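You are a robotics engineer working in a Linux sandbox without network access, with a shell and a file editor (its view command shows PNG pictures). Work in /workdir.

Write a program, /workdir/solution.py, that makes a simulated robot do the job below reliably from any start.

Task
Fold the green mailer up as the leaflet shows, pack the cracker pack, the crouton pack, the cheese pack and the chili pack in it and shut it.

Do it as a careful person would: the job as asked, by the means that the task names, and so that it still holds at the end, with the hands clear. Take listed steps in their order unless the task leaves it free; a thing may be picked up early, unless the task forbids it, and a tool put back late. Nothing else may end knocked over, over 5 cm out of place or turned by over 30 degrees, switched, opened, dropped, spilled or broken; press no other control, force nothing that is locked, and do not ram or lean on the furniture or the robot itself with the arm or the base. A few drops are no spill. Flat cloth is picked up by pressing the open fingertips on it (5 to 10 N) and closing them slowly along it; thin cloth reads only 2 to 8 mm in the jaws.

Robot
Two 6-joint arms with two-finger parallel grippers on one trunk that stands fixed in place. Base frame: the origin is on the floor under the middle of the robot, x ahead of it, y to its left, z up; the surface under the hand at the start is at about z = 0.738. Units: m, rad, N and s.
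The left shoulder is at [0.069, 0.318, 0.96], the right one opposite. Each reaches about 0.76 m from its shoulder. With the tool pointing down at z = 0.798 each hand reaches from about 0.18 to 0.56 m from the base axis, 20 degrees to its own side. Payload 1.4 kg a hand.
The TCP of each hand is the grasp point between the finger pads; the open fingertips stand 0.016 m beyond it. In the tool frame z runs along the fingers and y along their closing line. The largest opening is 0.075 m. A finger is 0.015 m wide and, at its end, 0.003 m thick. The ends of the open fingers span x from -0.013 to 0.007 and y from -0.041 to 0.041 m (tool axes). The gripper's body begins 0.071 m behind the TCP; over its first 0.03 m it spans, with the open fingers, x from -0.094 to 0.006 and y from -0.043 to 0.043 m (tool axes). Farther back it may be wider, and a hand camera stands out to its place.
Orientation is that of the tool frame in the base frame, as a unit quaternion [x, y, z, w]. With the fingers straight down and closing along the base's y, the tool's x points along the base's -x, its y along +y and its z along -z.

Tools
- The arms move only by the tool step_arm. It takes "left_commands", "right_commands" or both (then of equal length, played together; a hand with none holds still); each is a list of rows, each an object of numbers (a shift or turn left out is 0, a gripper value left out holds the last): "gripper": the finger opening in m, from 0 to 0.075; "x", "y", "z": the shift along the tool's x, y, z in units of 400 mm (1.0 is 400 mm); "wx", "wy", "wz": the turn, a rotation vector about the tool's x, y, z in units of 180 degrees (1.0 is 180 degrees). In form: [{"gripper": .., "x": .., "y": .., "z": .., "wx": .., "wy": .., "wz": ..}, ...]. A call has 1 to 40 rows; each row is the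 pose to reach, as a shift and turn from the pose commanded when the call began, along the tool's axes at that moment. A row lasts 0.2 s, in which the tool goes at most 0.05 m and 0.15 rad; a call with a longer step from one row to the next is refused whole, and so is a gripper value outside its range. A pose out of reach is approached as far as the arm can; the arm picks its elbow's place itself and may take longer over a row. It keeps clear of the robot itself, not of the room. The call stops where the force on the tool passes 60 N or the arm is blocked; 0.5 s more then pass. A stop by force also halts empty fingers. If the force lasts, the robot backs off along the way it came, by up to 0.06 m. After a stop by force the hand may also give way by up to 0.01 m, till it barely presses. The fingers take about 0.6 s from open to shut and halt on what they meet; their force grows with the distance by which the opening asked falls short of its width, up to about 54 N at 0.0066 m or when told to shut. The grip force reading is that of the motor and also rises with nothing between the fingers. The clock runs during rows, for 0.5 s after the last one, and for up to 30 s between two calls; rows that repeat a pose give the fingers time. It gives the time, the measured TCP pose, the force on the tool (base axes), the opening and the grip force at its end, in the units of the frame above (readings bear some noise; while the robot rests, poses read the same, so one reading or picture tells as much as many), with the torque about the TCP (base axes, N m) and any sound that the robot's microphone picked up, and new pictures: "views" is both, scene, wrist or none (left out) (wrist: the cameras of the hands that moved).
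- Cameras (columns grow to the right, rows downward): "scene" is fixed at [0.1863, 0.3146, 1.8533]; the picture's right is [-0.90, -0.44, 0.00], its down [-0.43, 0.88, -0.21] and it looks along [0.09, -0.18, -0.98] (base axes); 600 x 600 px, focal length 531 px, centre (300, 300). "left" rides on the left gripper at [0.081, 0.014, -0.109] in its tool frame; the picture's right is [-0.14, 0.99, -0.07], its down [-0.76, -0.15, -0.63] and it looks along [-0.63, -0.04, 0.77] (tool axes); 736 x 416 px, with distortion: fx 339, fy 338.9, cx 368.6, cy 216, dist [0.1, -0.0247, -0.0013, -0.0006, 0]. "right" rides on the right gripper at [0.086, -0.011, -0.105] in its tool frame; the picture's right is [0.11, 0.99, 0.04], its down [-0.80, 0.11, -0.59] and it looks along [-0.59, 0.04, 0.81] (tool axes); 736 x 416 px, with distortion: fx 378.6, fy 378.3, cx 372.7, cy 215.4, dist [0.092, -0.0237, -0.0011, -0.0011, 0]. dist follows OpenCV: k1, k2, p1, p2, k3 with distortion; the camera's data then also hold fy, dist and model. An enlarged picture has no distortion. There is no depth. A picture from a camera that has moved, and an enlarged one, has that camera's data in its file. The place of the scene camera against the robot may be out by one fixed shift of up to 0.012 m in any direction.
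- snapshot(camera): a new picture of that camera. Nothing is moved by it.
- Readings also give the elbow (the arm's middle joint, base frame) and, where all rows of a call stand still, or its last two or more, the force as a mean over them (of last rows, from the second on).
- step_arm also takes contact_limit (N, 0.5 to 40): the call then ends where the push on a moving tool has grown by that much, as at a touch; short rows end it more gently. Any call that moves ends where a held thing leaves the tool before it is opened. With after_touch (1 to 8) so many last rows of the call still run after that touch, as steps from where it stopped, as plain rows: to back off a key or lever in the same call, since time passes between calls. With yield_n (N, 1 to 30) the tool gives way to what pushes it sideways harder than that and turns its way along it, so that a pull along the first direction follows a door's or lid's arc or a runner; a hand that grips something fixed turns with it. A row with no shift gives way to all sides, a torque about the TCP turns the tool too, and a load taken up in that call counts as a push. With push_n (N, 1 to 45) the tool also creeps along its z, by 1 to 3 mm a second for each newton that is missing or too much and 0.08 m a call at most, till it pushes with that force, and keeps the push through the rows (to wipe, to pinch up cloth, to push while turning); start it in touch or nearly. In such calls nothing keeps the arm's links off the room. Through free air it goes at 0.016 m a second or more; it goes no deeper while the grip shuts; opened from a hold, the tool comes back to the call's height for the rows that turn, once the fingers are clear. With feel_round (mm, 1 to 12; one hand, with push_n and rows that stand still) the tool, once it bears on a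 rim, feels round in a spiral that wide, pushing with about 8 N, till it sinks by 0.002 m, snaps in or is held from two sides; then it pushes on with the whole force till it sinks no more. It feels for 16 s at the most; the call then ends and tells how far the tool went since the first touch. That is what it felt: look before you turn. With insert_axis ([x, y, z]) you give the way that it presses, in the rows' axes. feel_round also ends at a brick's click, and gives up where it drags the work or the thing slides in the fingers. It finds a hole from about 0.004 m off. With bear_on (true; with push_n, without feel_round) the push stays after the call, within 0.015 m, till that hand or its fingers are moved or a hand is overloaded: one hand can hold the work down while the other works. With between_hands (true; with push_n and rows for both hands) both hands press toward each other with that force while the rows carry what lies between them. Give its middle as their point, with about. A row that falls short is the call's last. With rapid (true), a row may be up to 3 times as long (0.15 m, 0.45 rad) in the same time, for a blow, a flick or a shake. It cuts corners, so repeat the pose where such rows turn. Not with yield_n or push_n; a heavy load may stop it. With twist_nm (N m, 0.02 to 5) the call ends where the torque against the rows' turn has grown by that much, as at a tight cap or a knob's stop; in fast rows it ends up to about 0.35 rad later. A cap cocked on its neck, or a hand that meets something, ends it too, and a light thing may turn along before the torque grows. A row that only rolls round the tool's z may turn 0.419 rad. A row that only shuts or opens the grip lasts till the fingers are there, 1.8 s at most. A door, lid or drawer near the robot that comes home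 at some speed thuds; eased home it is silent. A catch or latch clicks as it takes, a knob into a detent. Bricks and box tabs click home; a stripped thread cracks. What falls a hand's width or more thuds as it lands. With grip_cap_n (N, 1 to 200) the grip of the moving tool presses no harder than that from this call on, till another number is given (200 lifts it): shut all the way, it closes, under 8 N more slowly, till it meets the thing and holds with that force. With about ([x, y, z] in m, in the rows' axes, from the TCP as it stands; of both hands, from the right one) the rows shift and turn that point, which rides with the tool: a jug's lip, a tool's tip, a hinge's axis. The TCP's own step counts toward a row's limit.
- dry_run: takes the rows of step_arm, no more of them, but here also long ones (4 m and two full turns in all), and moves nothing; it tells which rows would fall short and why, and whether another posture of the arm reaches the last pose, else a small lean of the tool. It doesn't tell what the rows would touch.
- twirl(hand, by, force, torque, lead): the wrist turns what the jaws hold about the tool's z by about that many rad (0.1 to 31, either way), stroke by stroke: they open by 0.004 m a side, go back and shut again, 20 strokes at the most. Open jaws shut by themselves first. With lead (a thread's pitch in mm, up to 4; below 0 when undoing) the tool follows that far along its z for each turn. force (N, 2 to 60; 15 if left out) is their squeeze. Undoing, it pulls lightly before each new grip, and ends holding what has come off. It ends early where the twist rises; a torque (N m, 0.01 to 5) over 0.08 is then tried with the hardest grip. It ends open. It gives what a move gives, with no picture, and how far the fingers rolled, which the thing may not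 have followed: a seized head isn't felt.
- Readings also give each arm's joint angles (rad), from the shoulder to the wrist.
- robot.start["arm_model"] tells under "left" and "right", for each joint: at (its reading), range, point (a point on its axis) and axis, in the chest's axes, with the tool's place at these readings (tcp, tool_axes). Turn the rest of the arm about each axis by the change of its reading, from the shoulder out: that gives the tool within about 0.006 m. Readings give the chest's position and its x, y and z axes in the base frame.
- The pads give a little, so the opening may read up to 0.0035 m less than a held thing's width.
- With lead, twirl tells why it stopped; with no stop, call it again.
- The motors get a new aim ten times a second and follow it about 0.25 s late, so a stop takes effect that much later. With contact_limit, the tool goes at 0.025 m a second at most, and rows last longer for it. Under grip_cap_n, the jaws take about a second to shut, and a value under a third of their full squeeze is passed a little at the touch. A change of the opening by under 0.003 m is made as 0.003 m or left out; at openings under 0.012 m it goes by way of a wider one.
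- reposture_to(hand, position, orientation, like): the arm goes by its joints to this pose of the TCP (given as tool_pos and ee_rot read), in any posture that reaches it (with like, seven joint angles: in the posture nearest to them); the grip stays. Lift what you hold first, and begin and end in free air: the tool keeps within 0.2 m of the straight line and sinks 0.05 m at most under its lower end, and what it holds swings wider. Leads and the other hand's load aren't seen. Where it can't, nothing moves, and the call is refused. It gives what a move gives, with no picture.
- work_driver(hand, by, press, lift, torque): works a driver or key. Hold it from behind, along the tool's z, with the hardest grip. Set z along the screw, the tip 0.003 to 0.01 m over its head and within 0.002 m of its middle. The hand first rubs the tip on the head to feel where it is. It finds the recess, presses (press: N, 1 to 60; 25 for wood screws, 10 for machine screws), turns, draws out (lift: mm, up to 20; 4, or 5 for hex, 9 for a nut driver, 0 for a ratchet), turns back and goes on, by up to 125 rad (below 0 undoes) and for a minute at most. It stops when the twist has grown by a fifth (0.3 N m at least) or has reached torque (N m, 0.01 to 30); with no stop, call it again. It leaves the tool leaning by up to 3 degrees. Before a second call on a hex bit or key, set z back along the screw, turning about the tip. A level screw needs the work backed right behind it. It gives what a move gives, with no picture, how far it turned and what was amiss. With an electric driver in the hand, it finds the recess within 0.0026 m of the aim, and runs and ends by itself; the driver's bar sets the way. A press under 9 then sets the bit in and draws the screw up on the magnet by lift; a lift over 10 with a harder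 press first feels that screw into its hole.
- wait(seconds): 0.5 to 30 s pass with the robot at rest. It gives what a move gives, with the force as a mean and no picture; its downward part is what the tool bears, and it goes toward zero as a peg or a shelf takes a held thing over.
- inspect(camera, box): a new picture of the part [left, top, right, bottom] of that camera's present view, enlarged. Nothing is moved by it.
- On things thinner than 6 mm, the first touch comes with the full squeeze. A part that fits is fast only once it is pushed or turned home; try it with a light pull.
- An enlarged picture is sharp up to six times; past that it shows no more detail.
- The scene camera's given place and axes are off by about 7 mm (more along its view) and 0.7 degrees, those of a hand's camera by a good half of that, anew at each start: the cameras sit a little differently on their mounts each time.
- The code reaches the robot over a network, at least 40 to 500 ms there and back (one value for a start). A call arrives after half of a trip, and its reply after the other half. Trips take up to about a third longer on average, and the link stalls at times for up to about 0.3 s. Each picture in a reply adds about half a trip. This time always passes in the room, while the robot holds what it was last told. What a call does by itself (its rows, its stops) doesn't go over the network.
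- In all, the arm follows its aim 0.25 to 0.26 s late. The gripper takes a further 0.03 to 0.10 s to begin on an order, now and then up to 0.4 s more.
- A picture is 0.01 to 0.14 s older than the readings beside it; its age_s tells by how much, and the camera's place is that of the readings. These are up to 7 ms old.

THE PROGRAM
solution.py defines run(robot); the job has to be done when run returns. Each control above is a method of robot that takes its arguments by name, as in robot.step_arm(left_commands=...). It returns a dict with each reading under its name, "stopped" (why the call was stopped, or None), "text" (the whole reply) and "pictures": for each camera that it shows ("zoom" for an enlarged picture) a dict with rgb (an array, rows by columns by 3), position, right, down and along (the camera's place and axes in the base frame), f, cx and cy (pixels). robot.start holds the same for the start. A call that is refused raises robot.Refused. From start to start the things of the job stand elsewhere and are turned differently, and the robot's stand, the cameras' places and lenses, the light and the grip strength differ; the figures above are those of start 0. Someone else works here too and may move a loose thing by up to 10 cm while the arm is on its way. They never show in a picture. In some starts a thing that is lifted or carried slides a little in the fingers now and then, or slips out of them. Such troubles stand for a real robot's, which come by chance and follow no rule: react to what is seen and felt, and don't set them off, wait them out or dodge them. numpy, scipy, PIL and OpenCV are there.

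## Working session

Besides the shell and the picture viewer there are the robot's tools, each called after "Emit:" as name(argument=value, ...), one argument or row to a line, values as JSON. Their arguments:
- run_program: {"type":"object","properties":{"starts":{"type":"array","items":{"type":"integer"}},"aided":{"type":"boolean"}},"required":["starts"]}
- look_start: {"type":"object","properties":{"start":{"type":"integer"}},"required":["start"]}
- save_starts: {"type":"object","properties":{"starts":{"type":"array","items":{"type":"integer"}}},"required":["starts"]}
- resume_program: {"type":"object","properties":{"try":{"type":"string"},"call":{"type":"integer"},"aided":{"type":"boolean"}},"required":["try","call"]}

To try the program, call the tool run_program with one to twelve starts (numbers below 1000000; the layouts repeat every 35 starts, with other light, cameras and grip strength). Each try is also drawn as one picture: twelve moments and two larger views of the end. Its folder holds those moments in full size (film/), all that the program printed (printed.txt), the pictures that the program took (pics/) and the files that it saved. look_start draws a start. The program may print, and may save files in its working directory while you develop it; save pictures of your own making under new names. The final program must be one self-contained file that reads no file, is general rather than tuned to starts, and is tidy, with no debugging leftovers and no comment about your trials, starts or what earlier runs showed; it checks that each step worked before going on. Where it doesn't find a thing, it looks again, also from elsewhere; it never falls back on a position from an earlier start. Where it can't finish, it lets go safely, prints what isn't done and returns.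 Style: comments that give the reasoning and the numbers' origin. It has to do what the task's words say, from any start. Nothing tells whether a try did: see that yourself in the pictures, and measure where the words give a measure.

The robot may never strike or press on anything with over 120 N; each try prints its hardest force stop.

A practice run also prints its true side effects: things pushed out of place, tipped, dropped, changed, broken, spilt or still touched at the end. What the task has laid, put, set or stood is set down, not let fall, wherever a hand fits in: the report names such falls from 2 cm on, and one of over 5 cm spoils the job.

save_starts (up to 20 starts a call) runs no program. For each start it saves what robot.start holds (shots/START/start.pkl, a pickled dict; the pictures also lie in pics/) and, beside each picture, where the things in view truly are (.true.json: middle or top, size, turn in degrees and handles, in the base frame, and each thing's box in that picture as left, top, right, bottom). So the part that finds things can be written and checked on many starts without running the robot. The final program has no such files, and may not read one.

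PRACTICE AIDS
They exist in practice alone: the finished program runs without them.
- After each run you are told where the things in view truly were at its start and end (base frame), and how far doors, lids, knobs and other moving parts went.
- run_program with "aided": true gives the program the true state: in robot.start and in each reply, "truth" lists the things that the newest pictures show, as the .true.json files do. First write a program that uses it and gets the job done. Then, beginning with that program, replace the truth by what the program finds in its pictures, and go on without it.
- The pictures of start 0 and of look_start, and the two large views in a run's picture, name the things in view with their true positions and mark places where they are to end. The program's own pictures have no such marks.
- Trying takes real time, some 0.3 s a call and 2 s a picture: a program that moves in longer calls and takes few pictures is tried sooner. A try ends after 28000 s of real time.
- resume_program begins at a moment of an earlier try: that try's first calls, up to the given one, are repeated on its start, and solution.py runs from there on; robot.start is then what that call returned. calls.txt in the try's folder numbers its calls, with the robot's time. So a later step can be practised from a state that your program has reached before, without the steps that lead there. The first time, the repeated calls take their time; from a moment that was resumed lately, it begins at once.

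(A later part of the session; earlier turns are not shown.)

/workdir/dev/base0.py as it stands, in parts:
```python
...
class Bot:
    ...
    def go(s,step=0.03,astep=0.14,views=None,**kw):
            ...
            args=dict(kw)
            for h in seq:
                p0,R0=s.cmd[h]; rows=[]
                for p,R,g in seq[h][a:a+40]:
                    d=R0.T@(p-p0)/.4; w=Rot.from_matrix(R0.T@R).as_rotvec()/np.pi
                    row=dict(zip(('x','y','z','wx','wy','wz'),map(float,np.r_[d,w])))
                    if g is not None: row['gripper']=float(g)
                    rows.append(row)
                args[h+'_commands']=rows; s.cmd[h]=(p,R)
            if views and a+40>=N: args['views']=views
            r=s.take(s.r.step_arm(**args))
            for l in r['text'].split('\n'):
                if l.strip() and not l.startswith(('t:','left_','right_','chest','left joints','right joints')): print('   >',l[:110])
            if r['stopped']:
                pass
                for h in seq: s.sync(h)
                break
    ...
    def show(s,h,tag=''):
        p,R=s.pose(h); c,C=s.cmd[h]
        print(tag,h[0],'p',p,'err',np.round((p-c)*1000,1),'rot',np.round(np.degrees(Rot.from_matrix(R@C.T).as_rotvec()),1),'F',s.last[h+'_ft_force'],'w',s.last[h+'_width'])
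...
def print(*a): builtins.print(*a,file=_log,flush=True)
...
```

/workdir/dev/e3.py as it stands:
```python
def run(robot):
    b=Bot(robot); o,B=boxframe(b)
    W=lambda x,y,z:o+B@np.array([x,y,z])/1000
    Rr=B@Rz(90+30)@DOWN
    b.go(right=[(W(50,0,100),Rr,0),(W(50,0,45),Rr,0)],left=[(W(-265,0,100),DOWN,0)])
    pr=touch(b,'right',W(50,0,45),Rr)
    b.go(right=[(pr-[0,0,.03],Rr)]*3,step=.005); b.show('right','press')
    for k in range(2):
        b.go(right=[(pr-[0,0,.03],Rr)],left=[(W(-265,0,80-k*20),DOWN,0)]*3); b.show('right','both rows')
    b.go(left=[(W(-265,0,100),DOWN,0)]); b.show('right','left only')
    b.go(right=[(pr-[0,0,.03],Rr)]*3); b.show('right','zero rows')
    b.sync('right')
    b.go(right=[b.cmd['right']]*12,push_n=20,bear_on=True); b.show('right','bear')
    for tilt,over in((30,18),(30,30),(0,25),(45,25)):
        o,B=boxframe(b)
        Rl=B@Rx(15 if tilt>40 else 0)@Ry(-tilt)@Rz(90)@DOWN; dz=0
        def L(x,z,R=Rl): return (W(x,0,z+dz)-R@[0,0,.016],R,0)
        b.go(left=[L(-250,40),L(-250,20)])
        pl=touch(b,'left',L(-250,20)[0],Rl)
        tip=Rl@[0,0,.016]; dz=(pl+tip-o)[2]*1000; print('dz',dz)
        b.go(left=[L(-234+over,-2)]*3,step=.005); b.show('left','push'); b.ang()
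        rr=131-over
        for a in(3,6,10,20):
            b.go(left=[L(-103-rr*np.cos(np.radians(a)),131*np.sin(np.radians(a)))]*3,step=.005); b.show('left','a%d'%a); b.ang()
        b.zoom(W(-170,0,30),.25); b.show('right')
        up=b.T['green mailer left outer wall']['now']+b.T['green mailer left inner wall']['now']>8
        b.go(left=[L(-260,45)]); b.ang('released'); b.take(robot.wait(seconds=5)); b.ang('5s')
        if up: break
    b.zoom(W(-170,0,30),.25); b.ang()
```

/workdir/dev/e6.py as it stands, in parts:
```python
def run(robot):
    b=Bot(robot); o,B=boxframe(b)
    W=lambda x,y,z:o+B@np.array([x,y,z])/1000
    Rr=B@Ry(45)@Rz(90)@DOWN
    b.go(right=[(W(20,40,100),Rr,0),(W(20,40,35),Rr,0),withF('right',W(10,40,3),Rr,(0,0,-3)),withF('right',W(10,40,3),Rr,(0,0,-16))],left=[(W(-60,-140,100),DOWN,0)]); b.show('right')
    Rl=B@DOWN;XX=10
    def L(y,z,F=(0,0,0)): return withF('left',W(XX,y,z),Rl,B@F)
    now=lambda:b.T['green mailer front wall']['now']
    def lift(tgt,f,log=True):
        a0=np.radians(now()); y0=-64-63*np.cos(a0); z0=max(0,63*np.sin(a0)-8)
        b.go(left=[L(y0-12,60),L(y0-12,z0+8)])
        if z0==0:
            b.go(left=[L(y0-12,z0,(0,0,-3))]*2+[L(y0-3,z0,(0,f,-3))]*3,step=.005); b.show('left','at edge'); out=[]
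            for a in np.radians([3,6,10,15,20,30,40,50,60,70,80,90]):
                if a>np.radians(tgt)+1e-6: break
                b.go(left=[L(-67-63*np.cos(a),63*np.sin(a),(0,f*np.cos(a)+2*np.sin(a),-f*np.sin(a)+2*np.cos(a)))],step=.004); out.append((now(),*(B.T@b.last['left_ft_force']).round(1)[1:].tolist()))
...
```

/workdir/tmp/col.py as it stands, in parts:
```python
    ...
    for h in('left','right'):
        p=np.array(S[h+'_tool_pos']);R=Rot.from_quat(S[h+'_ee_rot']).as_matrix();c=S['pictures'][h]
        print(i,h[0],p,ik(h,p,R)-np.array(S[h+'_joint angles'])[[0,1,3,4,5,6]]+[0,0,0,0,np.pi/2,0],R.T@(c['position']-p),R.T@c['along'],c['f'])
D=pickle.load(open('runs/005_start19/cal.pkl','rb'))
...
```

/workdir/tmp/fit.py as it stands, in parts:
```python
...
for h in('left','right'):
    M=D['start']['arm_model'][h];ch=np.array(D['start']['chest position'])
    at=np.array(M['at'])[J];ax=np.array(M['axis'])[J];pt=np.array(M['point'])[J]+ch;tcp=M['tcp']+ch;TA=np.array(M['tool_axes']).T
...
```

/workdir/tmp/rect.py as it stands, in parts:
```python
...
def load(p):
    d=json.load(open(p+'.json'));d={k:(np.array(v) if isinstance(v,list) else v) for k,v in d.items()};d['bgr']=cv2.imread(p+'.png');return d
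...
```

View /workdir/tmp/z.png

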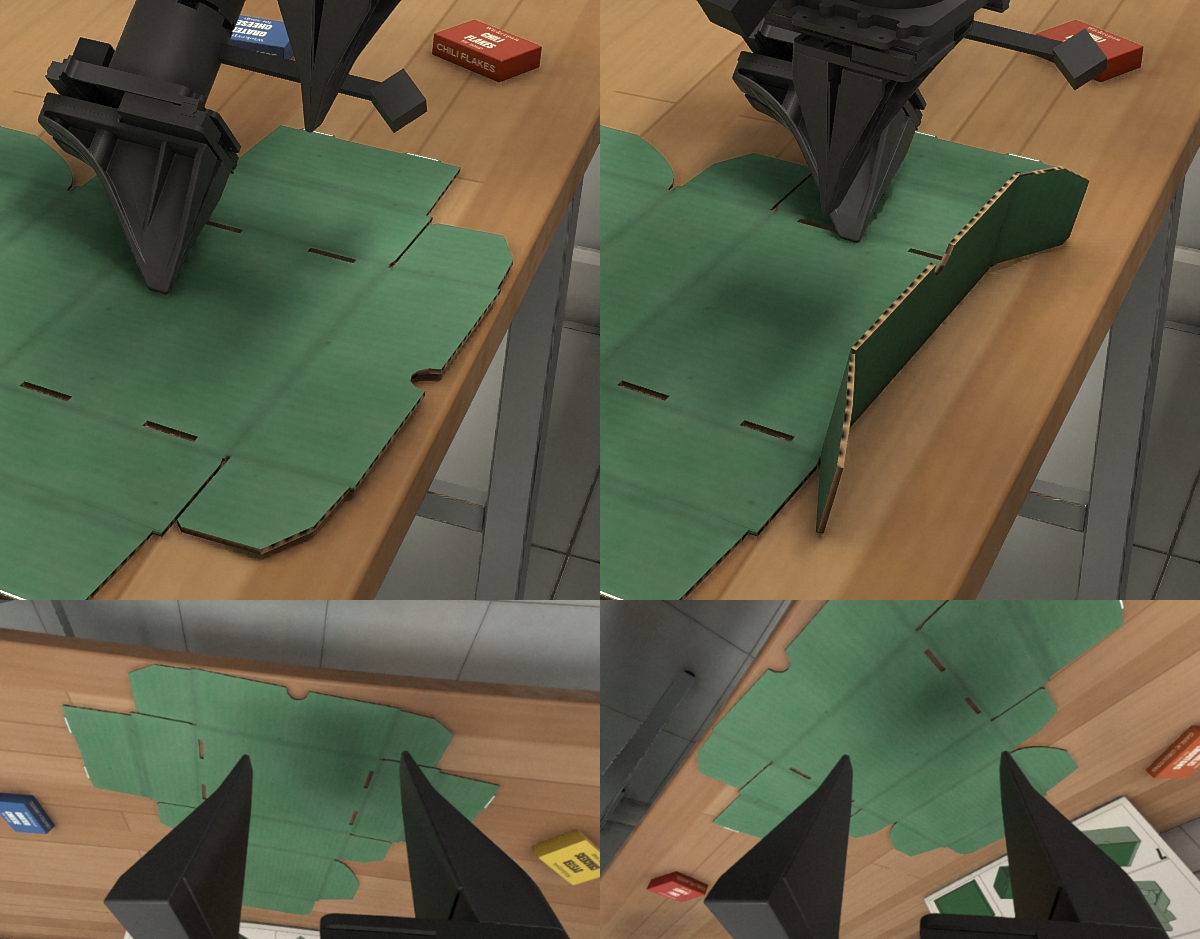

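```bash
mkdir -p /workdir/src; cd /workdir; cat > src/a_core.py <<'E'
"""Folds the green mailer, packs the four packs in it and shuts it.

Lengths are in mm, forces in N and angles in degrees (joint angles in rad).
"""
from dataclasses import dataclass, replace

import cv2
import numpy as np
from scipy.optimize import least_squares
from scipy.spatial.transform import Rotation

LEFT, RIGHT = -1, 1                    # sides, as the sign of the mailer's X
SIDE_NAME = {LEFT: "left", RIGHT: "right"}
UP = np.array([0.0, 0.0, 1.0])


class Trouble(Exception):
    """A step can't be brought to its end."""


def turn(vector):
    """Rotation matrix of a rotation vector in rad."""
    return cv2.Rodrigues(np.array(vector, float))[0]


def turn_of(matrix):
    """Rotation vector in rad of a rotation matrix."""
    return Rotation.from_matrix(matrix).as_rotvec()


def rx(angle):
    return turn([np.radians(angle), 0, 0])


def ry(angle):
    return turn([0, np.radians(angle), 0])


def rz(angle):
    return turn([0, 0, np.radians(angle)])


def cos(angle):
    return np.cos(np.radians(angle))


def sin(angle):
    return np.sin(np.radians(angle))


def heading(vector):
    return np.degrees(np.arctan2(vector[1], vector[0]))


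def wrap(angle, period=360):
    return (angle + period / 2) % period - period / 2


def downward(camera_heading):
    """Tool axes with the fingers straight down and the camera's side at this heading."""
    return rz(camera_heading) @ np.diag([1.0, -1.0, -1.0])


# ---------------------------------------------------------------- the arms

# Link lengths and joint ranges as in robot.start["arm_model"], the ranges less 2 degrees.
SHOULDER_OUT, UPPER_ARM, FOREARM, WRIST_LINK, ELBOW_BEND = 20.0, 264.0, 252.3, 74.0, 0.2402
WRIST_TO_TIP = np.array([44.0, 0.0, 182.2])
TCP_TO_TIP = np.array([0.0, 0.0, 16.0])
JOINT_LOW = np.array([-2.5, -1.536, 0.33, -1.536, -1.536, -2.059])
JOINT_HIGH = np.array([2.5, 2.059, 3.054, 1.536, 1.536, 2.059])
# The joints act as springs toward their command (N mm per rad: motor torque over lag), so
# a force at the fingertips is made by commanding the joints that much past where they are.
JOINT_SPRING = np.array([78.0, 75.0, 75.0, 10.5, 10.5, 10.5]) * 1000
# What the readings leave out, with its likely size: the joints' zeros, their flex per metre
# of lever under the hand's weight, and the shift and turn of the shoulder and of the camera.
ERROR_SIZE = np.repeat([0.035, 0.035, 0.03, 0.03, 5.0, 0.012, 3.0, 0.008], 3)


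@dataclass
class Aim:
    """Where the middle of the fingertips shall be, and the force they shall exert there."""
    tip: np.ndarray
    axes: np.ndarray
    force: np.ndarray = (0.0, 0.0, 0.0)
    grip: float = 0.0                  # opening
    pace: float = 30.0                 # travel per row of 0.2 s
    swing: bool = False                # go evenly by the joints, not in a straight line

    def shifted(self, by, **changes):
        return replace(self, tip=self.tip + by, **changes)


class Arm:
    """Kinematics of one arm, both as the readings have it and as it truly stands."""

    def __init__(self, side):
        self.side, self.name = side, SIDE_NAME[side]
        self.shoulder = np.array([60.0, -300.0 * side, 960.0])
        self.error = np.zeros(len(ERROR_SIZE))
        self.read = self.width = self.sent = self.aim = None

    def chain(self, q):
        """Tip and tool axes as read at joint angles q, and the tip's speed per joint."""
        plane = turn([0, 0, q[0]])
        place = self.shoulder + plane[:, 0] * SHOULDER_OUT
        pivots, spindles = [self.shoulder], [UP] + [plane[:, 1]] * 3
        for length, pitch in ((UPPER_ARM, q[1]), (FOREARM, q[1] + q[2] - ELBOW_BEND),
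                              (WRIST_LINK, sum(q[1:4]))):
            pivots.append(place)
            place = place + length * (plane[:, 0] * np.sin(pitch) + UP * np.cos(pitch))
        wrist = plane @ turn([0, sum(q[1:4]), 0]) @ turn([q[4], 0, 0])
        axes = wrist @ turn([0, 0, q[5]])
        tip = place + axes @ WRIST_TO_TIP
        spindles += [wrist[:, 0], wrist[:, 2]]
        return tip, axes, np.cross(spindles, tip - np.array(pivots + [place, place]))

    def solve(self, tip, axes):
        """The inverse of chain. Out of reach, the elbow's angle comes out below its range."""
        wrist = tip - axes @ WRIST_TO_TIP - self.shoulder
        bearing = np.arctan2(wrist[1], wrist[0])
        local = turn([0, 0, -bearing]) @ axes
        pitch = np.arctan2(local[0, 2], local[2, 2]) % (2 * np.pi)
        out = np.hypot(*wrist[:2]) - SHOULDER_OUT - WRIST_LINK * np.sin(pitch)
        up = wrist[2] - WRIST_LINK * np.cos(pitch)
        stretch = (out ** 2 + up ** 2 - UPPER_ARM ** 2 - FOREARM ** 2) / (2 * UPPER_ARM * FOREARM)
        bend = np.arccos(np.clip(stretch, -1, 1))
        lift = np.arctan2(out, up) - np.arctan2(FOREARM * np.sin(bend),
                                                UPPER_ARM + FOREARM * np.cos(bend))
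        elbow = bend + ELBOW_BEND
        return np.array([bearing, lift, elbow, pitch - lift - elbow,
                         -np.arcsin(np.clip(local[1, 2], -1, 1)),
                         np.arctan2(local[1, 0], local[1, 1])])

    def slack(self, q):
        """How far the joints truly stand from their readings q."""
        return self.error[:6] - self.error[6:12] * self.chain(q)[2][:, 2] / 1000

    def place(self, q=None):
        """True tip and tool axes at the readings q (the latest if left out)."""
        q = self.read if q is None else q
        tip, axes, _ = self.chain(q + self.slack(q))
        lean = turn(self.error[15:18])
        return self.shoulder + self.error[12:15] + lean @ (tip - self.shoulder), lean @ axes

    def camera(self, q, position, axes):
        """True place and axes of the hand's camera from those that its picture gives."""
        read_tip, read_axes, _ = self.chain(q)
        tip, tool = self.place(q)
        return (tip + tool @ ((position - read_tip) @ read_axes + self.error[18:21]),
                tool @ turn(self.error[21:24]) @ read_axes.T @ axes)

    def command(self, aim):
        """Joint angles to command for an aim."""
        lean = turn(self.error[15:18])
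        q = self.solve(self.shoulder + (aim.tip - self.shoulder - self.error[12:15]) @ lean,
                       lean.T @ aim.axes)
        return q - self.slack(q - self.error[:6]) + self.chain(q)[2] @ aim.force / JOINT_SPRING

    def margin(self, *aims):
        """The least room (rad) that these aims leave to the end of a joint's range."""
        q = np.array([self.command(aim) for aim in aims])
        return min((q - JOINT_LOW).min(), (JOINT_HIGH - q).min())

    def rows_to(self, aim):
        """How many rows the way from the present aim to this one takes."""
        q0, q1 = self.command(self.aim), self.command(aim)
        (tip0, axes0, _), (tip1, axes1, _) = self.chain(q0), self.chain(q1)
        angle = max(np.linalg.norm(turn_of(axes0.T @ axes1)), np.abs(q1 - q0).max() / 1.5)
        return int(max(np.linalg.norm(tip1 - tip0) / aim.pace, angle / 0.12)) + 1

    def between(self, aim, share):
        """The TCP pose to send at this share of the way from the present aim to this one."""
        old = self.aim
        if aim.swing:
            q = (1 - share) * self.command(old) + share * self.command(aim)
        else:
            q = self.command(Aim(old.tip + share * (aim.tip - old.tip),
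                                 old.axes @ turn(share * turn_of(old.axes.T @ aim.axes)),
                                 old.force + share * np.subtract(aim.force, old.force)))
        tip, axes, _ = self.chain(np.clip(q, JOINT_LOW, JOINT_HIGH))
        return tip - axes @ TCP_TO_TIP, axes


class Rig:
    """The robot, moved by aims. Rows are relative, so it keeps count of what it has sent."""

    def __init__(self, robot):
        self.robot = robot
        self.arms = {side: Arm(side) for side in (LEFT, RIGHT)}
        self.note(robot.start)
        for arm in self.arms.values():
            self.adopt(arm)

    def note(self, reply):
        for arm in self.arms.values():
            axes = Rotation.from_quat(reply[arm.name + "_ee_rot"]).as_matrix()
            tip = 1000 * np.array(reply[arm.name + "_tool_pos"]) + axes @ TCP_TO_TIP
            arm.read, arm.width = arm.solve(tip, axes), 1000 * reply[arm.name + "_width"]
        return reply

    @staticmethod
    def adopt(arm):
        """At the start and after a stop, the arm's command is the place where it stands."""
        arm.aim = Aim(*arm.place(), grip=arm.aim.grip if arm.aim else arm.width)
        arm.sent = arm.between(arm.aim, 1)

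    def anchor(self, side):
        """In free air, command the present aim outright, which puts the count right."""
        arm = self.arms[side]
        try:
            self.note(self.robot.reposture_to(
                hand=arm.name, position=(arm.sent[0] / 1000).tolist(),
                orientation=Rotation.from_matrix(arm.sent[1]).as_quat().tolist()))
        except self.robot.Refused:
            pass

    def wait(self, seconds):
        self.note(self.robot.wait(seconds=seconds))

    def go(self, side, *aims, **options):
        return self.move({side: aims}, **options)

    def move(self, paths, **options):
        """Leads the hands through their lists of aims, in step. False if they were stopped."""
        arms = [self.arms[side] for side in paths]
        track = [[(*arm.sent, arm.aim.grip) for arm in arms]]
        for i in range(max(map(len, paths.values()))):
            pairs = [(arm, paths[arm.side][min(i, len(paths[arm.side]) - 1)]) for arm in arms]
            least = max(arm.rows_to(aim) for arm, aim in pairs)
            for count in range(least, 4 * least + 4):
                leg = [[(*arm.between(aim, k / count), aim.grip) for arm, aim in pairs]
                       for k in range(1, count + 1)]
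                # A row may go 50 mm and 0.15 rad.
                if all(np.linalg.norm(b[0] - a[0]) < 48 and np.trace(a[1].T @ b[1]) > 2.979
                       for old, new in zip(track[-1:] + leg, leg) for a, b in zip(old, new)):
                    break
            else:
                raise Trouble("an arm has no smooth way to where it is needed")
            track += leg
            for arm, aim in pairs:
                arm.aim = replace(aim, swing=False)
        for first in range(1, len(track), 40):
            commands = {}
            for arm, poses in zip(arms, zip(*track[first:first + 40])):
                start, frame = arm.sent
                commands[arm.name + "_commands"] = [
                    dict(zip(("x", "y", "z", "wx", "wy", "wz", "gripper"), map(float, (
                        *(tcp - start) @ frame / 400, *turn_of(frame.T @ axes) / np.pi,
                        np.clip(grip, 0, 75) / 1000)))) for tcp, axes, grip in poses]
                arm.sent = poses[-1][:2]
            if self.note(self.robot.step_arm(**commands, **options))["stopped"]:
                for arm in arms:
                    self.adopt(arm)
                return False
        return True

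    def view(self, side, box=None):
        """A picture by that hand's camera, or the enlarged part box of it."""
        arm = self.arms[side]
        if box is None:
            return View(self.robot.snapshot(camera=arm.name)["pictures"][arm.name], arm)
        return View(self.robot.inspect(camera=arm.name, box=box)["pictures"]["zoom"], arm)

    def overview(self):
        return View(self.robot.snapshot(camera="scene")["pictures"]["scene"])


E
cat > src/b_vision.py <<'E'
# ---------------------------------------------------------------- seeing the mailer

class View:
    """A picture without distortion, with its camera and its pixels sorted by colour."""

    def __init__(self, picture, arm=None):
        self.lens = np.array([[picture["f"], 0, picture["cx"] - 0.5],
                              [0, picture.get("fy", picture["f"]), picture["cy"] - 0.5],
                              [0, 0, 1]])
        self.rgb = np.ascontiguousarray(picture["rgb"], np.uint8)
        if picture.get("dist") is not None:
            self.rgb = cv2.undistort(self.rgb, self.lens, np.array(picture["dist"], float))
        self.arm = arm
        self.given = (arm and arm.read, 1000 * np.array(picture["position"]),
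                      np.array([picture["right"], picture["down"], picture["along"]]).T)
        self.place_camera()
        # Of their summed channels, the board has about 0.12 more green than red, and the table
        # and the board's cut edges at least 0.14 more red than blue. What is neither (the
        # robot, above all) may hide anything and so tells nothing.
        red, green, blue = cv2.split(cv2.GaussianBlur(self.rgb.astype(np.float32), (0, 0), 0.7))
        total = red + green + blue + 20
        warmth = (red - blue) / total
        self.green = np.clip((green - red) / total / 0.05 - 0.4, 0, 1)
        self.green *= (warmth < 0.17) & (green > blue)
        known = ((self.green > 0.5) | (warmth > 0.07)).astype(np.uint8)
        known = cv2.erode(cv2.dilate(known, np.ones((3, 3))), np.ones((5, 5)))
        self.known = known.astype(np.float32)

    def place_camera(self):
        self.position, self.axes = self.arm.camera(*self.given) if self.arm else self.given[1:]

    def pixels(self, points):
        local = (points - self.position) @ self.axes
        depth = np.maximum(local[..., 2:], 10)
        return local[..., :2] / depth * np.diag(self.lens)[:2] + self.lens[:2, 2]

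    def sample(self, image, points):
        """The image's values at a grid of points; 0 outside the picture."""
        return cv2.remap(image, self.pixels(points).astype(np.float32), None, cv2.INTER_LINEAR)


def blank_panels():
    """The die-cut as measured in pictures of the flat blank: for each panel its parent, the
    way it extends from its crease, the crease's distance that way, and its outline. X runs
    along the mailer to its right and Y toward the lid, from the middle of its floor."""
    def both(*half):
        return list(half) + [(-x, y) for x, y in reversed(half)]

    panels = {
        "floor": (None, None, None, both((103.2, -64), (103.2, 64))),
        "front wall": ("floor", (0, -1), 64, both(
            (100, -64), (100, -126.4), (11, -126.4), (9.5, -121), (4, -116))),
        "back wall": ("floor", (0, 1), 64, both((100, 64), (100, 127.1))),
        "lid": ("back wall", (0, 1), 127.1, both((92.2, 127.1), (92.2, 251.7))),
        "tuck flap": ("lid", (0, 1), 251.7, both(
            (87.7, 251.7), (87.7, 290), (82, 302.5), (69, 309.6))),
    }
    ear = [(100, 66.3), (155, 66.3), (159.5, 71.7), (159.5, 109), (134, 123), (100, 125.3)]
    for side, word in SIDE_NAME.items():
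        for name, parent, crease, outline in (
                ("front ear", "front wall", 100, [(x, -y) for x, y in ear]),
                ("back ear", "back wall", 100, ear),
                ("outer wall", "floor", 103.2,
                 [(103.2, -65.3), (166.3, -65.3), (166.3, 65.3), (103.2, 65.3)]),
                ("wall top", word + " outer wall", 166.3,
                 [(166.3, -63), (173.1, -61), (173.1, 61), (166.3, 63)]),
                ("inner wall", word + " wall top", 173.1,
                 [(173.1, -61), (233.8, -58), (233.8, 58), (173.1, 61)]),
                ("lid wing", "lid", 92.2,
                 [(92.2, 130), (102, 131.8), (109.3, 135.5), (120, 144), (130, 156), (146, 182),
                  (146, 226.5), (92.2, 246)])):
            panels[word + " " + name] = (parent, (side, 0), crease,
                                         [(side * x, y) for x, y in outline])
    return panels


BOARD = 3.0
PANELS = blank_panels()
OUTLINES = [np.array([(x, y, 0) for x, y in panel[3]], float) for panel in PANELS.values()]
CORNERS = np.concatenate(OUTLINES)
PANEL_MAP = np.full((701, 701), -1, np.int32)    # the panel at each mm of the flat blank
for _index, _outline in enumerate(OUTLINES):
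    cv2.fillPoly(PANEL_MAP, [np.int32(16 * (_outline[:, :2] + 350))], _index, shift=4)


def panel_at(points):
    cells = np.clip(points[..., :2] + 350.5, 0, 700).astype(int)
    return PANEL_MAP[cells[..., 1], cells[..., 0]]


def cut_edges():
    """The cut edges in short pieces: their panels, corners and outward directions."""
    names, pieces = list(PANELS), []
    for index, outline in enumerate(OUTLINES):
        sense = np.sign(cv2.contourArea(np.float32(outline[:, :2]), oriented=True))
        for a, b in zip(outline, np.roll(outline, -1, 0)):
            length = np.linalg.norm(b - a)
            out = sense * np.cross(b - a, UP) / length
            marks = np.linspace(a, b, int(length / 10) + 2)
            for c, d in zip(marks, marks[1:]):
                other = panel_at((c + d) / 2 + 2 * out)
                if other < 0 or not (PANELS[names[other]][0] == names[index]
                                     or PANELS[names[index]][0] == names[other]):
                    half = UP * BOARD / 2
                    pieces.append((index, [c - half, d - half, d + half, c + half], out))
    return [np.array(column) for column in zip(*pieces)]


EDGE_PANEL, EDGE_CORNERS, EDGE_OUT = cut_edges()
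STANCE = ("x", "y", "yaw")
POSE = ("x", "y", "z", "roll", "pitch", "yaw")


class Mailer(dict):
    """The mailer's pose (z is the table's height) and how far each crease is folded."""

    def __missing__(self, name):
        return 0.0

    def but(self, changes):
        return Mailer({**self, **changes})

    @property
    def axes(self):
        return rx(self["roll"]) @ ry(self["pitch"]) @ rz(self["yaw"])

    def at(self, *point):
        """A point of the mailer's frame (Z from the table) in the base frame."""
        return np.array([self["x"], self["y"], self["z"]]) + self.axes @ point

    def local(self, point):
        return (point - self.at(0, 0, 0)) @ self.axes

    def aim(self, point, axes, force=(0, 0, 0), **more):
        """An aim given in the mailer's frame."""
        return Aim(self.at(*point), self.axes @ axes, self.axes @ force, **more)

    def frames(self):
        """For each panel, the turn and shift that take the flat blank's points to it."""
        frames = {"floor": (self.axes, self.at(0, 0, BOARD / 2))}
        for name, (parent, way, crease, _) in list(PANELS.items())[1:]:
            axes, shift = frames[parent]
            pivot = crease * np.array([*way, 0])
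            folded = axes @ turn(np.radians(self[name]) * np.array([way[1], -way[0], 0]))
            frames[name] = (folded, shift + (axes - folded) @ pivot)
        return frames

    def draw(self, view):
        """1 where the view would show the green faces, else 0."""
        axes, shifts = map(np.array, zip(*self.frames().values()))
        eyes = np.einsum("pi,pij->pj", view.position - shifts, axes)
        image = np.zeros(view.green.shape, np.uint8)
        for outline, frame, shift, eye in zip(OUTLINES, axes, shifts, eyes):
            for face in (-BOARD / 2, BOARD / 2):
                corners = view.pixels((outline + face * UP) @ frame.T + shift)
                cv2.fillPoly(image, [np.int32(16 * corners)], 1, shift=4)
        # Cut edges are tan. One shows if it faces the camera and no panel lies between.
        quads = EDGE_CORNERS @ axes[EDGE_PANEL].transpose(0, 2, 1) + shifts[EDGE_PANEL, None]
        quads = quads[np.sum((eyes[EDGE_PANEL] - EDGE_CORNERS.mean(1)) * EDGE_OUT, 1) > 0]
        middles = (quads.mean(1) - shifts[:, None]) @ axes
        rays = eyes[:, None] - middles
        share = -middles[..., 2] / (rays[..., 2] + 1e-9)
        covered = panel_at(middles + share[..., None] * rays) == np.arange(len(axes))[:, None]
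        hidden = (covered & (share > 0) & (share < 1) & (np.abs(middles[..., 2]) > 0.5)).any(0)
        if not hidden.all():
            cv2.fillPoly(image, np.int32(16 * view.pixels(quads[~hidden])), 0, shift=4)
        return image

    def misfit(self, views, blur):
        """The difference between drawing and pictures, smoothed over blur pixels."""
        parts = []
        for view in views:
            gap = (self.draw(view) - view.green) * view.known
            gap = cv2.resize(gap, None, fx=1 / blur, fy=1 / blur, interpolation=cv2.INTER_AREA)
            parts.append(blur * cv2.GaussianBlur(gap, (0, 0), 1).ravel())
        return np.concatenate(parts)

    def mismatch(self, views, blur=2):
        """About the number of pixels that the drawing gets wrong."""
        return float(np.sum(self.misfit(views, blur) ** 2))

    def scanned(self, views, choices, blur=3):
        """This mailer with that one of the choices of changes that the views bear out best."""
        return min(map(self.but, choices), key=lambda mailer: mailer.mismatch(views, blur))

    def fitted(self, views, names, blurs=(8, 4, 2)):
        """This mailer with the named values fitted to the views, from coarse to fine."""
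        # Each unit moves the outline by about a millimetre.
        units = np.array([0.3 if name in POSE[3:] else 1.0 for name in names])
        best = self

        def moved(by):
            return best.but({name: best[name] + d for name, d in zip(names, by * units)})

        for blur in blurs:
            gap = best.misfit(views, blur)
            for _ in range(5):
                slopes = np.array([moved(d).misfit(views, blur) - moved(-d).misfit(views, blur)
                                   for d in np.eye(len(names)) * blur / 4]) / (blur / 2)
                # The damping leaves alone what the views don't show.
                step = -np.linalg.solve(slopes @ slopes.T + np.eye(len(names)) / blur, slopes @ gap)
                trials = [(mailer.misfit(views, blur), mailer)
                          for mailer in (moved(step * gain) for gain in (0.5, 1, 2))]
                trial_gap, trial = min(trials, key=lambda pair: pair[0] @ pair[0])
                if trial_gap @ trial_gap >= gap @ gap:
                    break
                gap, best = trial_gap, trial
                if np.abs(step).max() < blur / 10:
                    break
        return best


CELL = 5.0                             # of the maps of the table seen from above


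def table_grid(height):
    x, y = np.meshgrid(np.arange(-150, 1100, CELL), np.arange(-750, 950, CELL))
    return np.dstack([x, y, np.full_like(x, height)])


def find_blank(view, height):
    """Searches the whole table for the flat blank; None if the view shows too little of it."""
    grid = table_grid(height)
    votes = view.sample((2 * view.green - 1) * view.known, grid)
    reach = int(350 / CELL)
    x, y = np.meshgrid(*[CELL * np.arange(-reach, reach + 1)] * 2)
    found = []
    for yaw in range(-270, 90, 4):
        shape = np.float32(panel_at(np.dstack([x, y, 0 * x]) @ rz(yaw)) >= 0)
        pattern = 2 * shape - cv2.dilate(shape, np.ones((7, 7)))
        _, score, _, (column, row) = cv2.minMaxLoc(cv2.matchTemplate(votes, pattern, cv2.TM_CCORR))
        found.append((score / np.abs(pattern).sum(), yaw, *grid[row + reach, column + reach]))
    score, yaw, x, y, z = max(found)
    return Mailer(x=x, y=y, z=z, yaw=yaw) if score > 0.35 else None


def sight_blank(view, guess):
    """The flat blank's place and axes in the camera's frame; None if it doesn't fit well."""
    for start in (guess, None):
        start = start or find_blank(view, guess["z"])
        if start:
            seen = start.fitted([view], STANCE, (16,)).fitted([view], POSE)
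            area = np.sum(seen.draw(view) * view.known)
            if area > 15000 and np.sum(seen.draw(view) * view.known * (1 - view.green)) < 0.04 * area:
                return (seen.at(0, 0, 0) - view.position) @ view.axes, view.axes.T @ seen.axes
    return None


def calibrate(arms, batches):
    """Sets the arms' errors so that all sightings of a batch agree on one blank, lying level.

    A batch is a list of (view, place, axes) as sight_blank gives them. Returns the last blank."""
    def seen(view, place, axes):
        view.place_camera()
        return view.position + view.axes @ place, view.axes @ axes

    def gaps(values):
        for arm, error in zip(arms, np.split(values[:count], 2)):
            arm.error = error * ERROR_SIZE
        rows = [values[:count]]
        for batch, (x, y, yaw) in zip(batches, values[count + 1:].reshape(-1, 3)):
            for place, axes in (seen(*sighting) for sighting in batch):
                # One sighting is good to about 1 mm and 0.2 degrees; wild ones count less.
                gap = np.r_[place - (x, y, values[count]), turn_of(axes @ rz(-yaw)) / 0.0035]
                rows.append(gap / (1 + gap @ gap / 25) ** 0.25)
        return np.concatenate(rows)

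    count = 2 * len(ERROR_SIZE)
    firsts = [seen(*batch[0]) for batch in batches]
    start = np.concatenate([arm.error / ERROR_SIZE for arm in arms] + [firsts[0][0][2:]]
                           + [(*place[:2], heading(axes[:, 0])) for place, axes in firsts])
    values = start + least_squares(lambda d: gaps(start + d), 0 * start, method="lm",
                                   ftol=1e-3).x
    gaps(values)
    return Mailer(x=values[-3], y=values[-2], z=values[count], yaw=wrap(values[-1] + 90) - 90)


E
cat > tmp/t1.py <<'E'
import pickle,json,time
exec(open('src/a_core.py').read()+open('src/b_vision.py').read())
np.set_printoptions(precision=2,suppress=True,linewidth=200)
for i in range(20):
    S=pickle.load(open(f'shots/{i}/start.pkl','rb'));t=time.time()
    m=json.load(open(f'shots/{i}/pics/000_scene.true.json'))['things'][0]
    v=View(S['pictures']['scene']);b=find_blank(v,740);b=b.fitted([v],STANCE)
    print(i,np.array([b['x']-m['centre'][0]*1000,b['y']-m['centre'][1]*1000,wrap(b['yaw']-m['yaw'])]),round(time.time()-t,1),end='; ')
D=pickle.load(open('runs/005_start19/cal.pkl','rb'));arms={'left':Arm(LEFT),'right':Arm(RIGHT)};batch=[]
t=time.time()
for h,(p,R),q,c in D['log']:
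    a=arms[h];a.read=a.solve(p*1000+R@TCP_TO_TIP,R);v=View(c,a);s=sight_blank(v,b)
    if s: batch.append((v,*s))
print(len(batch),time.time()-t)
pickle.dump((arms,batch),open('tmp/batch.pkl','wb'))
t=time.time();M=calibrate(list(arms.values()),[batch]);print(M,time.time()-t,D['T']['green mailer'])
for a in arms.values(): print(a.error/ERROR_SIZE)
E=np.array([np.r_[M.local(v.position+v.axes@p),np.degrees(turn_of(M.axes.T@v.axes@A))] for v,p,A in batch]);print(E.std(0),np.abs(E).max(0))
E
python3 tmp/t1.py
```

```text
0 [12.87  3.85  0.57] 0.2; 1 [  5.01 -10.04  -1.31] 0.2; 2 [-1.55 -9.73 -0.21] 0.2; 3 [ 40.75 -30.73  -0.34] 0.2; 4 [-21.42  25.81   0.33] 0.2; 5 [ 7.89  0.52 -0.49] 0.2; 6 [-1.53 24.96  0.24] 0.2; 7 [  6.98 -28.93   0.33] 0.2; 8 [  4.31 -23.19  -0.63] 0.2; 9 [-16.91   7.58  -0.57] 0.3; 10 [-7.56  8.48 -0.67] 0.2; 11 [-12.05 -10.94  -0.16] 0.2; 12 [  6.59 -47.84  -1.25] 0.2; 13 [  3.36 -11.37  -1.63] 0.2; 14 [15.22 44.03 -0.85] 0.2; 15 [  7.16 -20.71  -1.18] 0.2; 16 [ 1.12 -8.14  0.24] 0.2; 17 [  5.65 -21.78   0.07] 0.2; 18 [ 8.93 23.6  -0.09] 0.2; 19 [-6.07  9.13 -0.52] 0.2; 41 9.91983938217163
{'x': np.float64(431.8714222228939), 'y': np.float64(94.12049369638245), 'z': np.float64(735.5834706536428), 'yaw': np.float64(-96.4565700114681)} 4.766284227371216 {'name': 'green mailer', 'centre': [0.423, 0.088, 0.738], 'size': [0.206, 0.128, 0.003], 'yaw': -97.0, 'tilt': 0, 'foot_top_z': [0.737, 0.74]}
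[ 0.44  0.24  0.11 -0.72 -0.05  1.31 -0.   -0.18  0.39  1.15  0.49  0.54  0.14 -0.35 -0.39 -0.08 -1.28  0.15  1.62  0.53 -0.91  0.48 -0.91  0.16]
[ 0.15 -0.19  0.04 -1.67 -0.26  0.21  0.    0.71  0.42  0.67  0.15  0.52 -0.14  0.35  0.39 -0.7  -0.32  0.05 -0.66 -0.33 -1.17 -0.38  0.04  0.16]
[2.13 2.26 2.02 0.57 0.71 0.73] [ 9.47 11.53  6.58  3.02  3.16  3.7 ]
```

```bash
cd /workdir; cat > tmp/t2.py <<'E'
import pickle,json,time
exec(open('src/a_core.py').read()+open('src/b_vision.py').read())
np.set_printoptions(precision=2,suppress=True,linewidth=200)
arms,batch=pickle.load(open('tmp/batch.pkl','rb'))
M=calibrate(list(arms.values()),[batch])
def res(batch): return np.array([np.r_[M.local(v.position+v.axes@p),np.degrees(turn_of(M.axes.T@v.axes@A))] for v,p,A in batch])
E=res(batch);print(np.median(abs(E),0)*1.48)
b2=[(v,*sight_blank(v,M)) for v,_,_ in batch]
M=calibrate(list(arms.values()),[b2]);E2=res(b2);print(np.median(abs(E2),0)*1.48,E2.std(0))
k=np.argsort(-np.abs(E2).sum(1))[:4];print(E[k],E2[k])
ims=[]
for i in k:
    v=b2[i][0];d=M.draw(v);x=v.rgb[...,::-1].copy();x[(d==1)&(v.green<.5)&(v.known>0)]=(0,0,255);x[(d==0)&(v.green>.5)&(v.known>0)]=(255,0,0);x[v.known==0]//=3;ims.append(x)
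cv2.imwrite('tmp/z.png',np.vstack([np.hstack(ims[:2]),np.hstack(ims[2:])]))
E
python3 tmp/t2.py
```

```text
[1.3  1.29 1.   0.27 0.29 0.34]
[0.54 0.96 0.47 0.13 0.18 0.25] [1.29 1.17 0.84 0.51 0.31 0.35]
[[-6.22 -2.81 -2.73 -3.02 -1.76  1.85]
 [ 1.69 -3.14  3.19 -0.31  0.04  0.1 ]
 [-1.92 -1.24 -0.47 -0.62 -0.63 -0.33]
 [-0.02 -1.47  0.68 -0.16 -0.23  0.27]] [[-6.85 -2.32  1.13 -2.89 -0.83  1.75]
 [ 0.86 -4.29  3.08 -0.02 -0.25 -0.12]
 [-2.74 -1.71 -0.91 -1.25 -1.01 -0.82]
 [-0.62 -1.83  0.8  -0.06 -0.22  0.16]]
```

View /workdir/tmp/z.png

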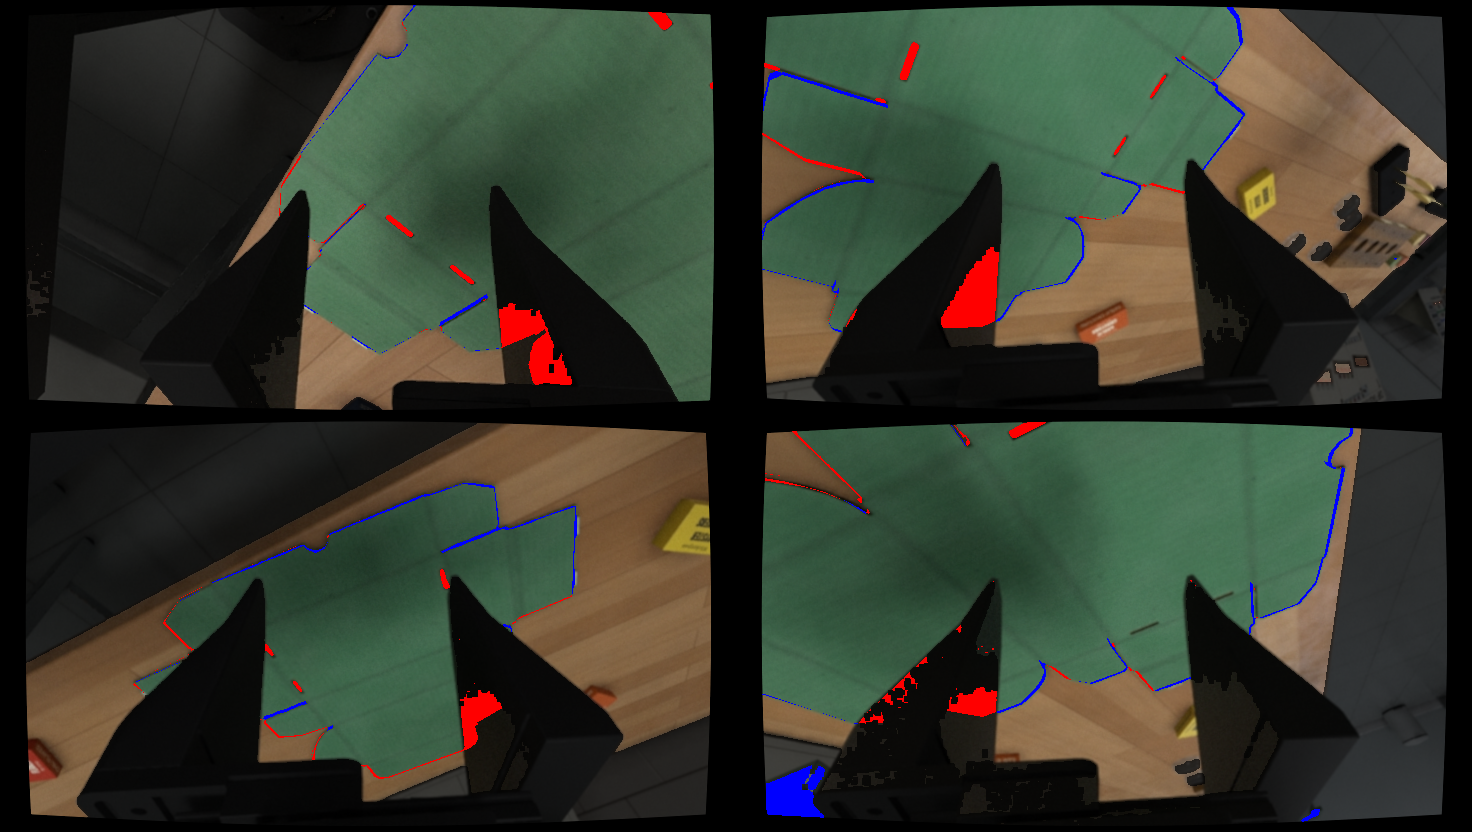

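```bash
cd /workdir; python3 - <<'E'
s=open('src/b_vision.py').read()
a=s.index("        # Of their summed channels");b=s.index("    def place_camera")
s=s[:a]+'''        # Of their summed channels, the board has about 0.12 more green than red, and the table
        # and the board's cut edges at least 0.14 more red than blue. What is neither (the
        # robot, above all) may hide anything and so tells nothing.
        red, green, blue = cv2.split(cv2.GaussianBlur(self.rgb.astype(np.float32), (0, 0), 0.7))
        total = red + green + blue + 20
        warmth = (red - blue) / total
        greenness = (green - red) / total * ((warmth < 0.17) & (green > blue))
        board = np.median(np.append(greenness[greenness > 0.065], 0.12))
        self.green = np.float32(np.clip((greenness / board - 0.25) / 0.3, 0, 1))
        known = ((self.green > 0.5) | (warmth > 0.07)).astype(np.uint8)
        known = cv2.erode(cv2.dilate(known, np.ones((5, 5))), np.ones((7, 7)))
        for part in hand_shape(arm.width, 4) if arm else ():
            tip, axes = arm.place()
            cv2.fillPoly(known, [cv2.convexHull(np.int32(self.pixels(tip + part @ axes.T)))], 0)
        self.known = known.astype(np.float32)

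'''+s[b:]
s=s.replace('''    return [np.array(column) for column in zip(*pieces)]''','''    slot = np.array([(94.3, 20.5, 1.5), (99.1, 20.5, 1.5), (99.1, 46.8, 1.5), (94.3, 46.8, 1.5)])
    pieces += [(0, slot * (x, y, 1), UP) for x in (-1, 1) for y in (-1, 1)]
    return [np.array(column) for column in zip(*pieces)]''').replace('"""The cut edges in short pieces:','"""The cut edges in short pieces, and the slots:')
s=s.replace('''        covered = panel_at(middles + share[..., None] * rays) == np.arange(len(axes))[:, None]
        hidden = (covered & (share > 0) & (share < 1) & (np.abs(middles[..., 2]) > 0.5)).any(0)
''','''        panels = np.arange(len(axes))[:, None]
        covered = panel_at(middles + share[..., None] * rays) == panels
        hidden = (covered & (share > 0) & (share < 1) & (EDGE_PANEL[facing] != panels)).any(0)
''').replace('''        quads = quads[np.sum((eyes[EDGE_PANEL] - EDGE_CORNERS.mean(1)) * EDGE_OUT, 1) > 0]
''','''        facing = np.sum((eyes[EDGE_PANEL] - EDGE_CORNERS.mean(1)) * EDGE_OUT, 1) > 0
        quads = quads[facing]
''').replace("range(5):","range(8):")
open('src/b_vision.py','w').write(s)
s=open('src/a_core.py').read()
s=s.replace('''@dataclass
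class Aim:''','''def hand_shape(opening, margin):
    """Corners of the two fingers and of the rail behind them: tool axes, from the tip."""
    def solid(*cuts):
        return np.array([(x, y, z + margin) for z, left, right, near, far in cuts
                         for x in (left - margin, right + margin)
                         for y in (near - margin, far + margin)])

    inner = opening / 2
    finger = solid((0, -5, 6, inner, inner + 3), (-70, -93, 6, inner, inner + 23),
                   (-87, -93, 6, inner, inner + 23))
    return finger, finger * (1, -1, 1), solid((-87, -97, 6, -43, 43), (-104, -97, 6, -43, 43))


@dataclass
class Aim:''')
open('src/a_core.py','w').write(s)
s=open('tmp/t2.py').read()
s=s.replace("v=b2[i][0];d=M.draw(v)","v=b2[i][0];d=M.fitted([v],POSE).draw(v)")
open('tmp/t2.py','w').write(s)
E
python3 tmp/t1.py | tail -4; python3 tmp/t2.py
```

```text
0 [12.21  3.37  0.75] 0.2; 1 [ 4.81 -9.81 -1.34] 0.2; 2 [ -1.41 -10.67  -0.89] 0.2; 3 [ 41.27 -29.18   0.1 ] 0.2; 4 [-21.55  26.33   0.33] 0.2; 5 [ 8.22  0.86 -0.54] 0.2; 6 [-0.66 23.17  0.6 ] 0.2; 7 [  7.27 -27.71   0.1 ] 0.2; 8 [  3.27 -22.21  -0.85] 0.2; 9 [-16.91   7.67  -0.52] 0.2; 10 [-7.58  7.46 -0.52] 0.2; 11 [-11.84 -12.66  -0.  ] 0.2; 12 [  3.98 -46.19  -0.14] 0.2; 13 [  3.43 -11.47  -1.6 ] 0.2; 14 [15.27 44.01 -0.61] 0.2; 15 [  7.31 -20.32  -1.11] 0.2; 16 [ 0.99 -8.09  0.2 ] 0.2; 17 [  6.44 -21.88   0.25] 0.2; 18 [ 8.09 23.56  0.22] 0.2; 19 [-6.16  9.04 -0.49] 0.2; [1.3  1.29 1.   0.27 0.29 0.34]
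[0.63 1.22 0.5  0.16 0.16 0.19] [1.02 1.07 0.91 0.46 0.31 0.3 ]
[[-6.22 -2.81 -2.73 -3.02 -1.76  1.85]
 [ 1.69 -3.14  3.19 -0.31  0.04  0.1 ]
 [-1.92 -1.24 -0.47 -0.62 -0.63 -0.33]
 [ 0.91  0.41 -1.82  0.3  -0.37  0.  ]] [[-4.49 -2.01 -1.66 -2.6  -1.24  1.6 ]
 [ 0.97 -3.19  2.83 -0.08  0.04 -0.04]
 [-1.92 -1.37 -0.59 -0.64 -0.64 -0.39]
 [ 0.37  0.07 -3.09  0.59 -0.97  0.1 ]]Traceback (most recent call last):
  File "/workdir/tmp/t1.py", line 12, in <module>
    a=arms[h];a.read=a.solve(p*1000+R@TCP_TO_TIP,R);v=View(c,a);s=sight_blank(v,b)
                                                      ~~~~^^^^^
  File "<string>", line 309, in __init__
  File "<string>", line 87, in hand_shape
TypeError: unsupported operand type(s) for /: 'NoneType' and 'int'
```

View /workdir/tmp/z.png

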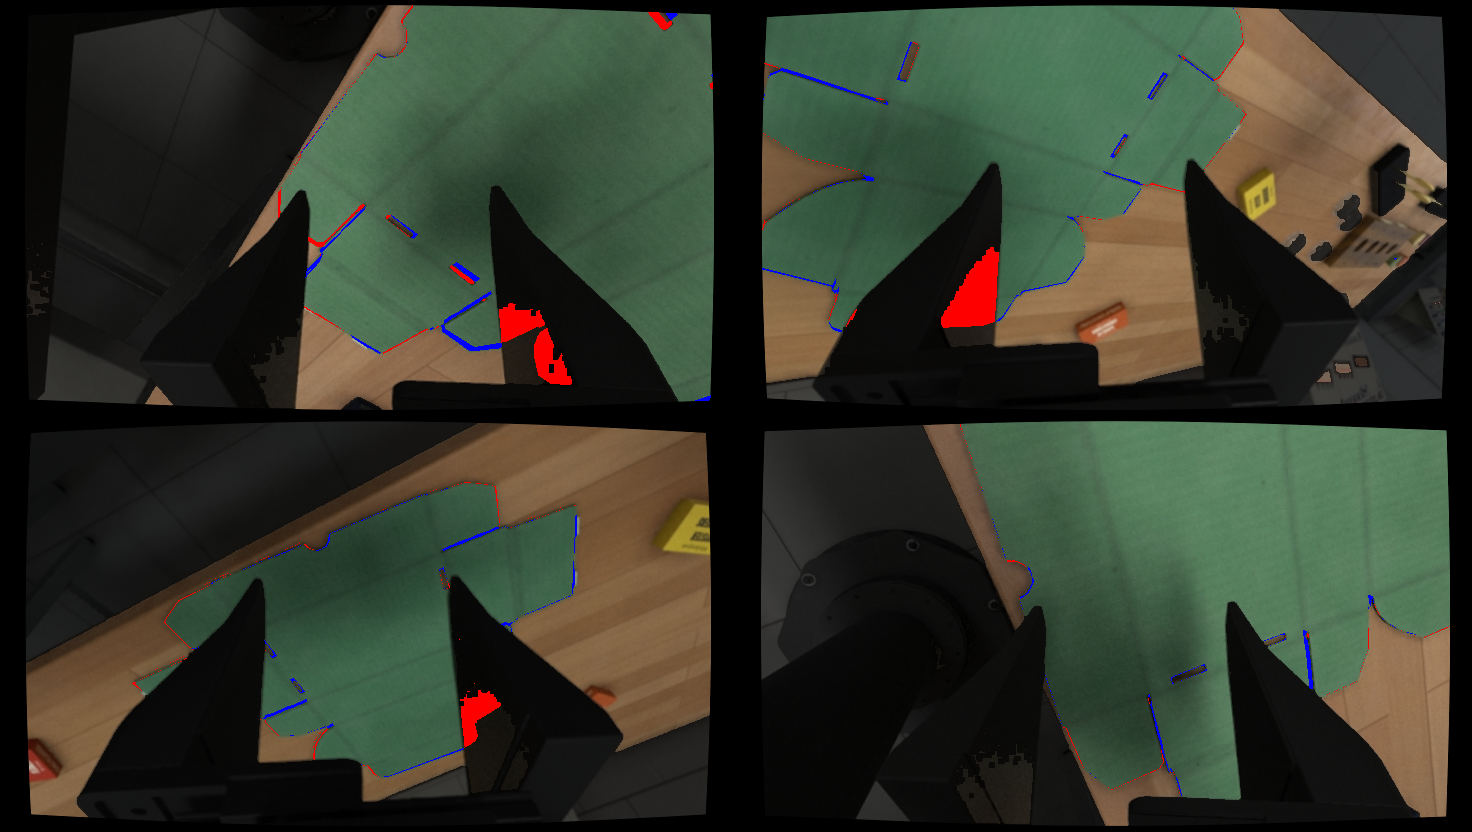

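```bash
cd /workdir; sed -i 's/a=arms\[h\];/a=arms[h];a.width=75;/; s/for i in range(20)/for i in [19]/' tmp/t1.py; sed -i 's/(94.3, 20.5, 1.5), (99.1, 20.5, 1.5), (99.1, 46.8, 1.5), (94.3, 46.8, 1.5)/(94.9, 21, 1.5), (98.5, 21, 1.5), (98.5, 46.3, 1.5), (94.9, 46.3, 1.5)/' src/b_vision.py; python3 tmp/t1.py | tail -5; python3 tmp/t2.py
```

```text
19 [-6.03  8.78 -0.53] 0.2; 44 7.649770259857178
{'x': np.float64(429.70817470666094), 'y': np.float64(93.9735262958301), 'z': np.float64(734.3546107741898), 'yaw': np.float64(-96.47181262735847)} 4.128620862960815 {'name': 'green mailer', 'centre': [0.423, 0.088, 0.738], 'size': [0.206, 0.128, 0.003], 'yaw': -97.0, 'tilt': 0, 'foot_top_z': [0.737, 0.74]}
[ 0.37 -0.06  0.33 -0.95  0.01  1.2  -0.    0.18  0.57  0.61  1.42  0.47  0.14 -0.19 -0.04  0.2  -0.73  0.13  1.56  0.29 -1.07  0.06 -0.5   0.21]
[ 0.24 -0.4   0.14 -1.51 -0.29  0.35  0.    1.02 -0.07  0.88  0.73  0.2  -0.14  0.19  0.04 -0.59 -0.4   0.08 -0.66 -0.09 -0.83 -0.11  0.18  0.12]
[6.55 4.43 1.97 0.7  0.66 0.92] [41.71 28.43  9.76  4.16  2.72  4.36]
[0.88 0.87 0.76 0.2  0.18 0.17]
[0.63 0.93 0.56 0.11 0.11 0.18] [0.72 1.07 0.75 0.13 0.16 0.16]
[[ 1.24 -4.    2.07  0.36  0.03 -0.07]
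 [-0.92  0.13 -1.77 -0.03  0.32  0.31]
 [-1.02 -1.8   1.04 -0.02 -0.07  0.17]
 [-0.8   1.67 -4.29  0.4   0.76 -0.53]] [[ 1.24 -3.9   2.36  0.28 -0.02 -0.15]
 [-1.08 -0.78 -1.11 -0.36  0.37  0.32]
 [-0.55 -2.03  0.85  0.08 -0.02  0.14]
 [ 0.21  1.42 -1.4  -0.17  0.08 -0.14]]
```

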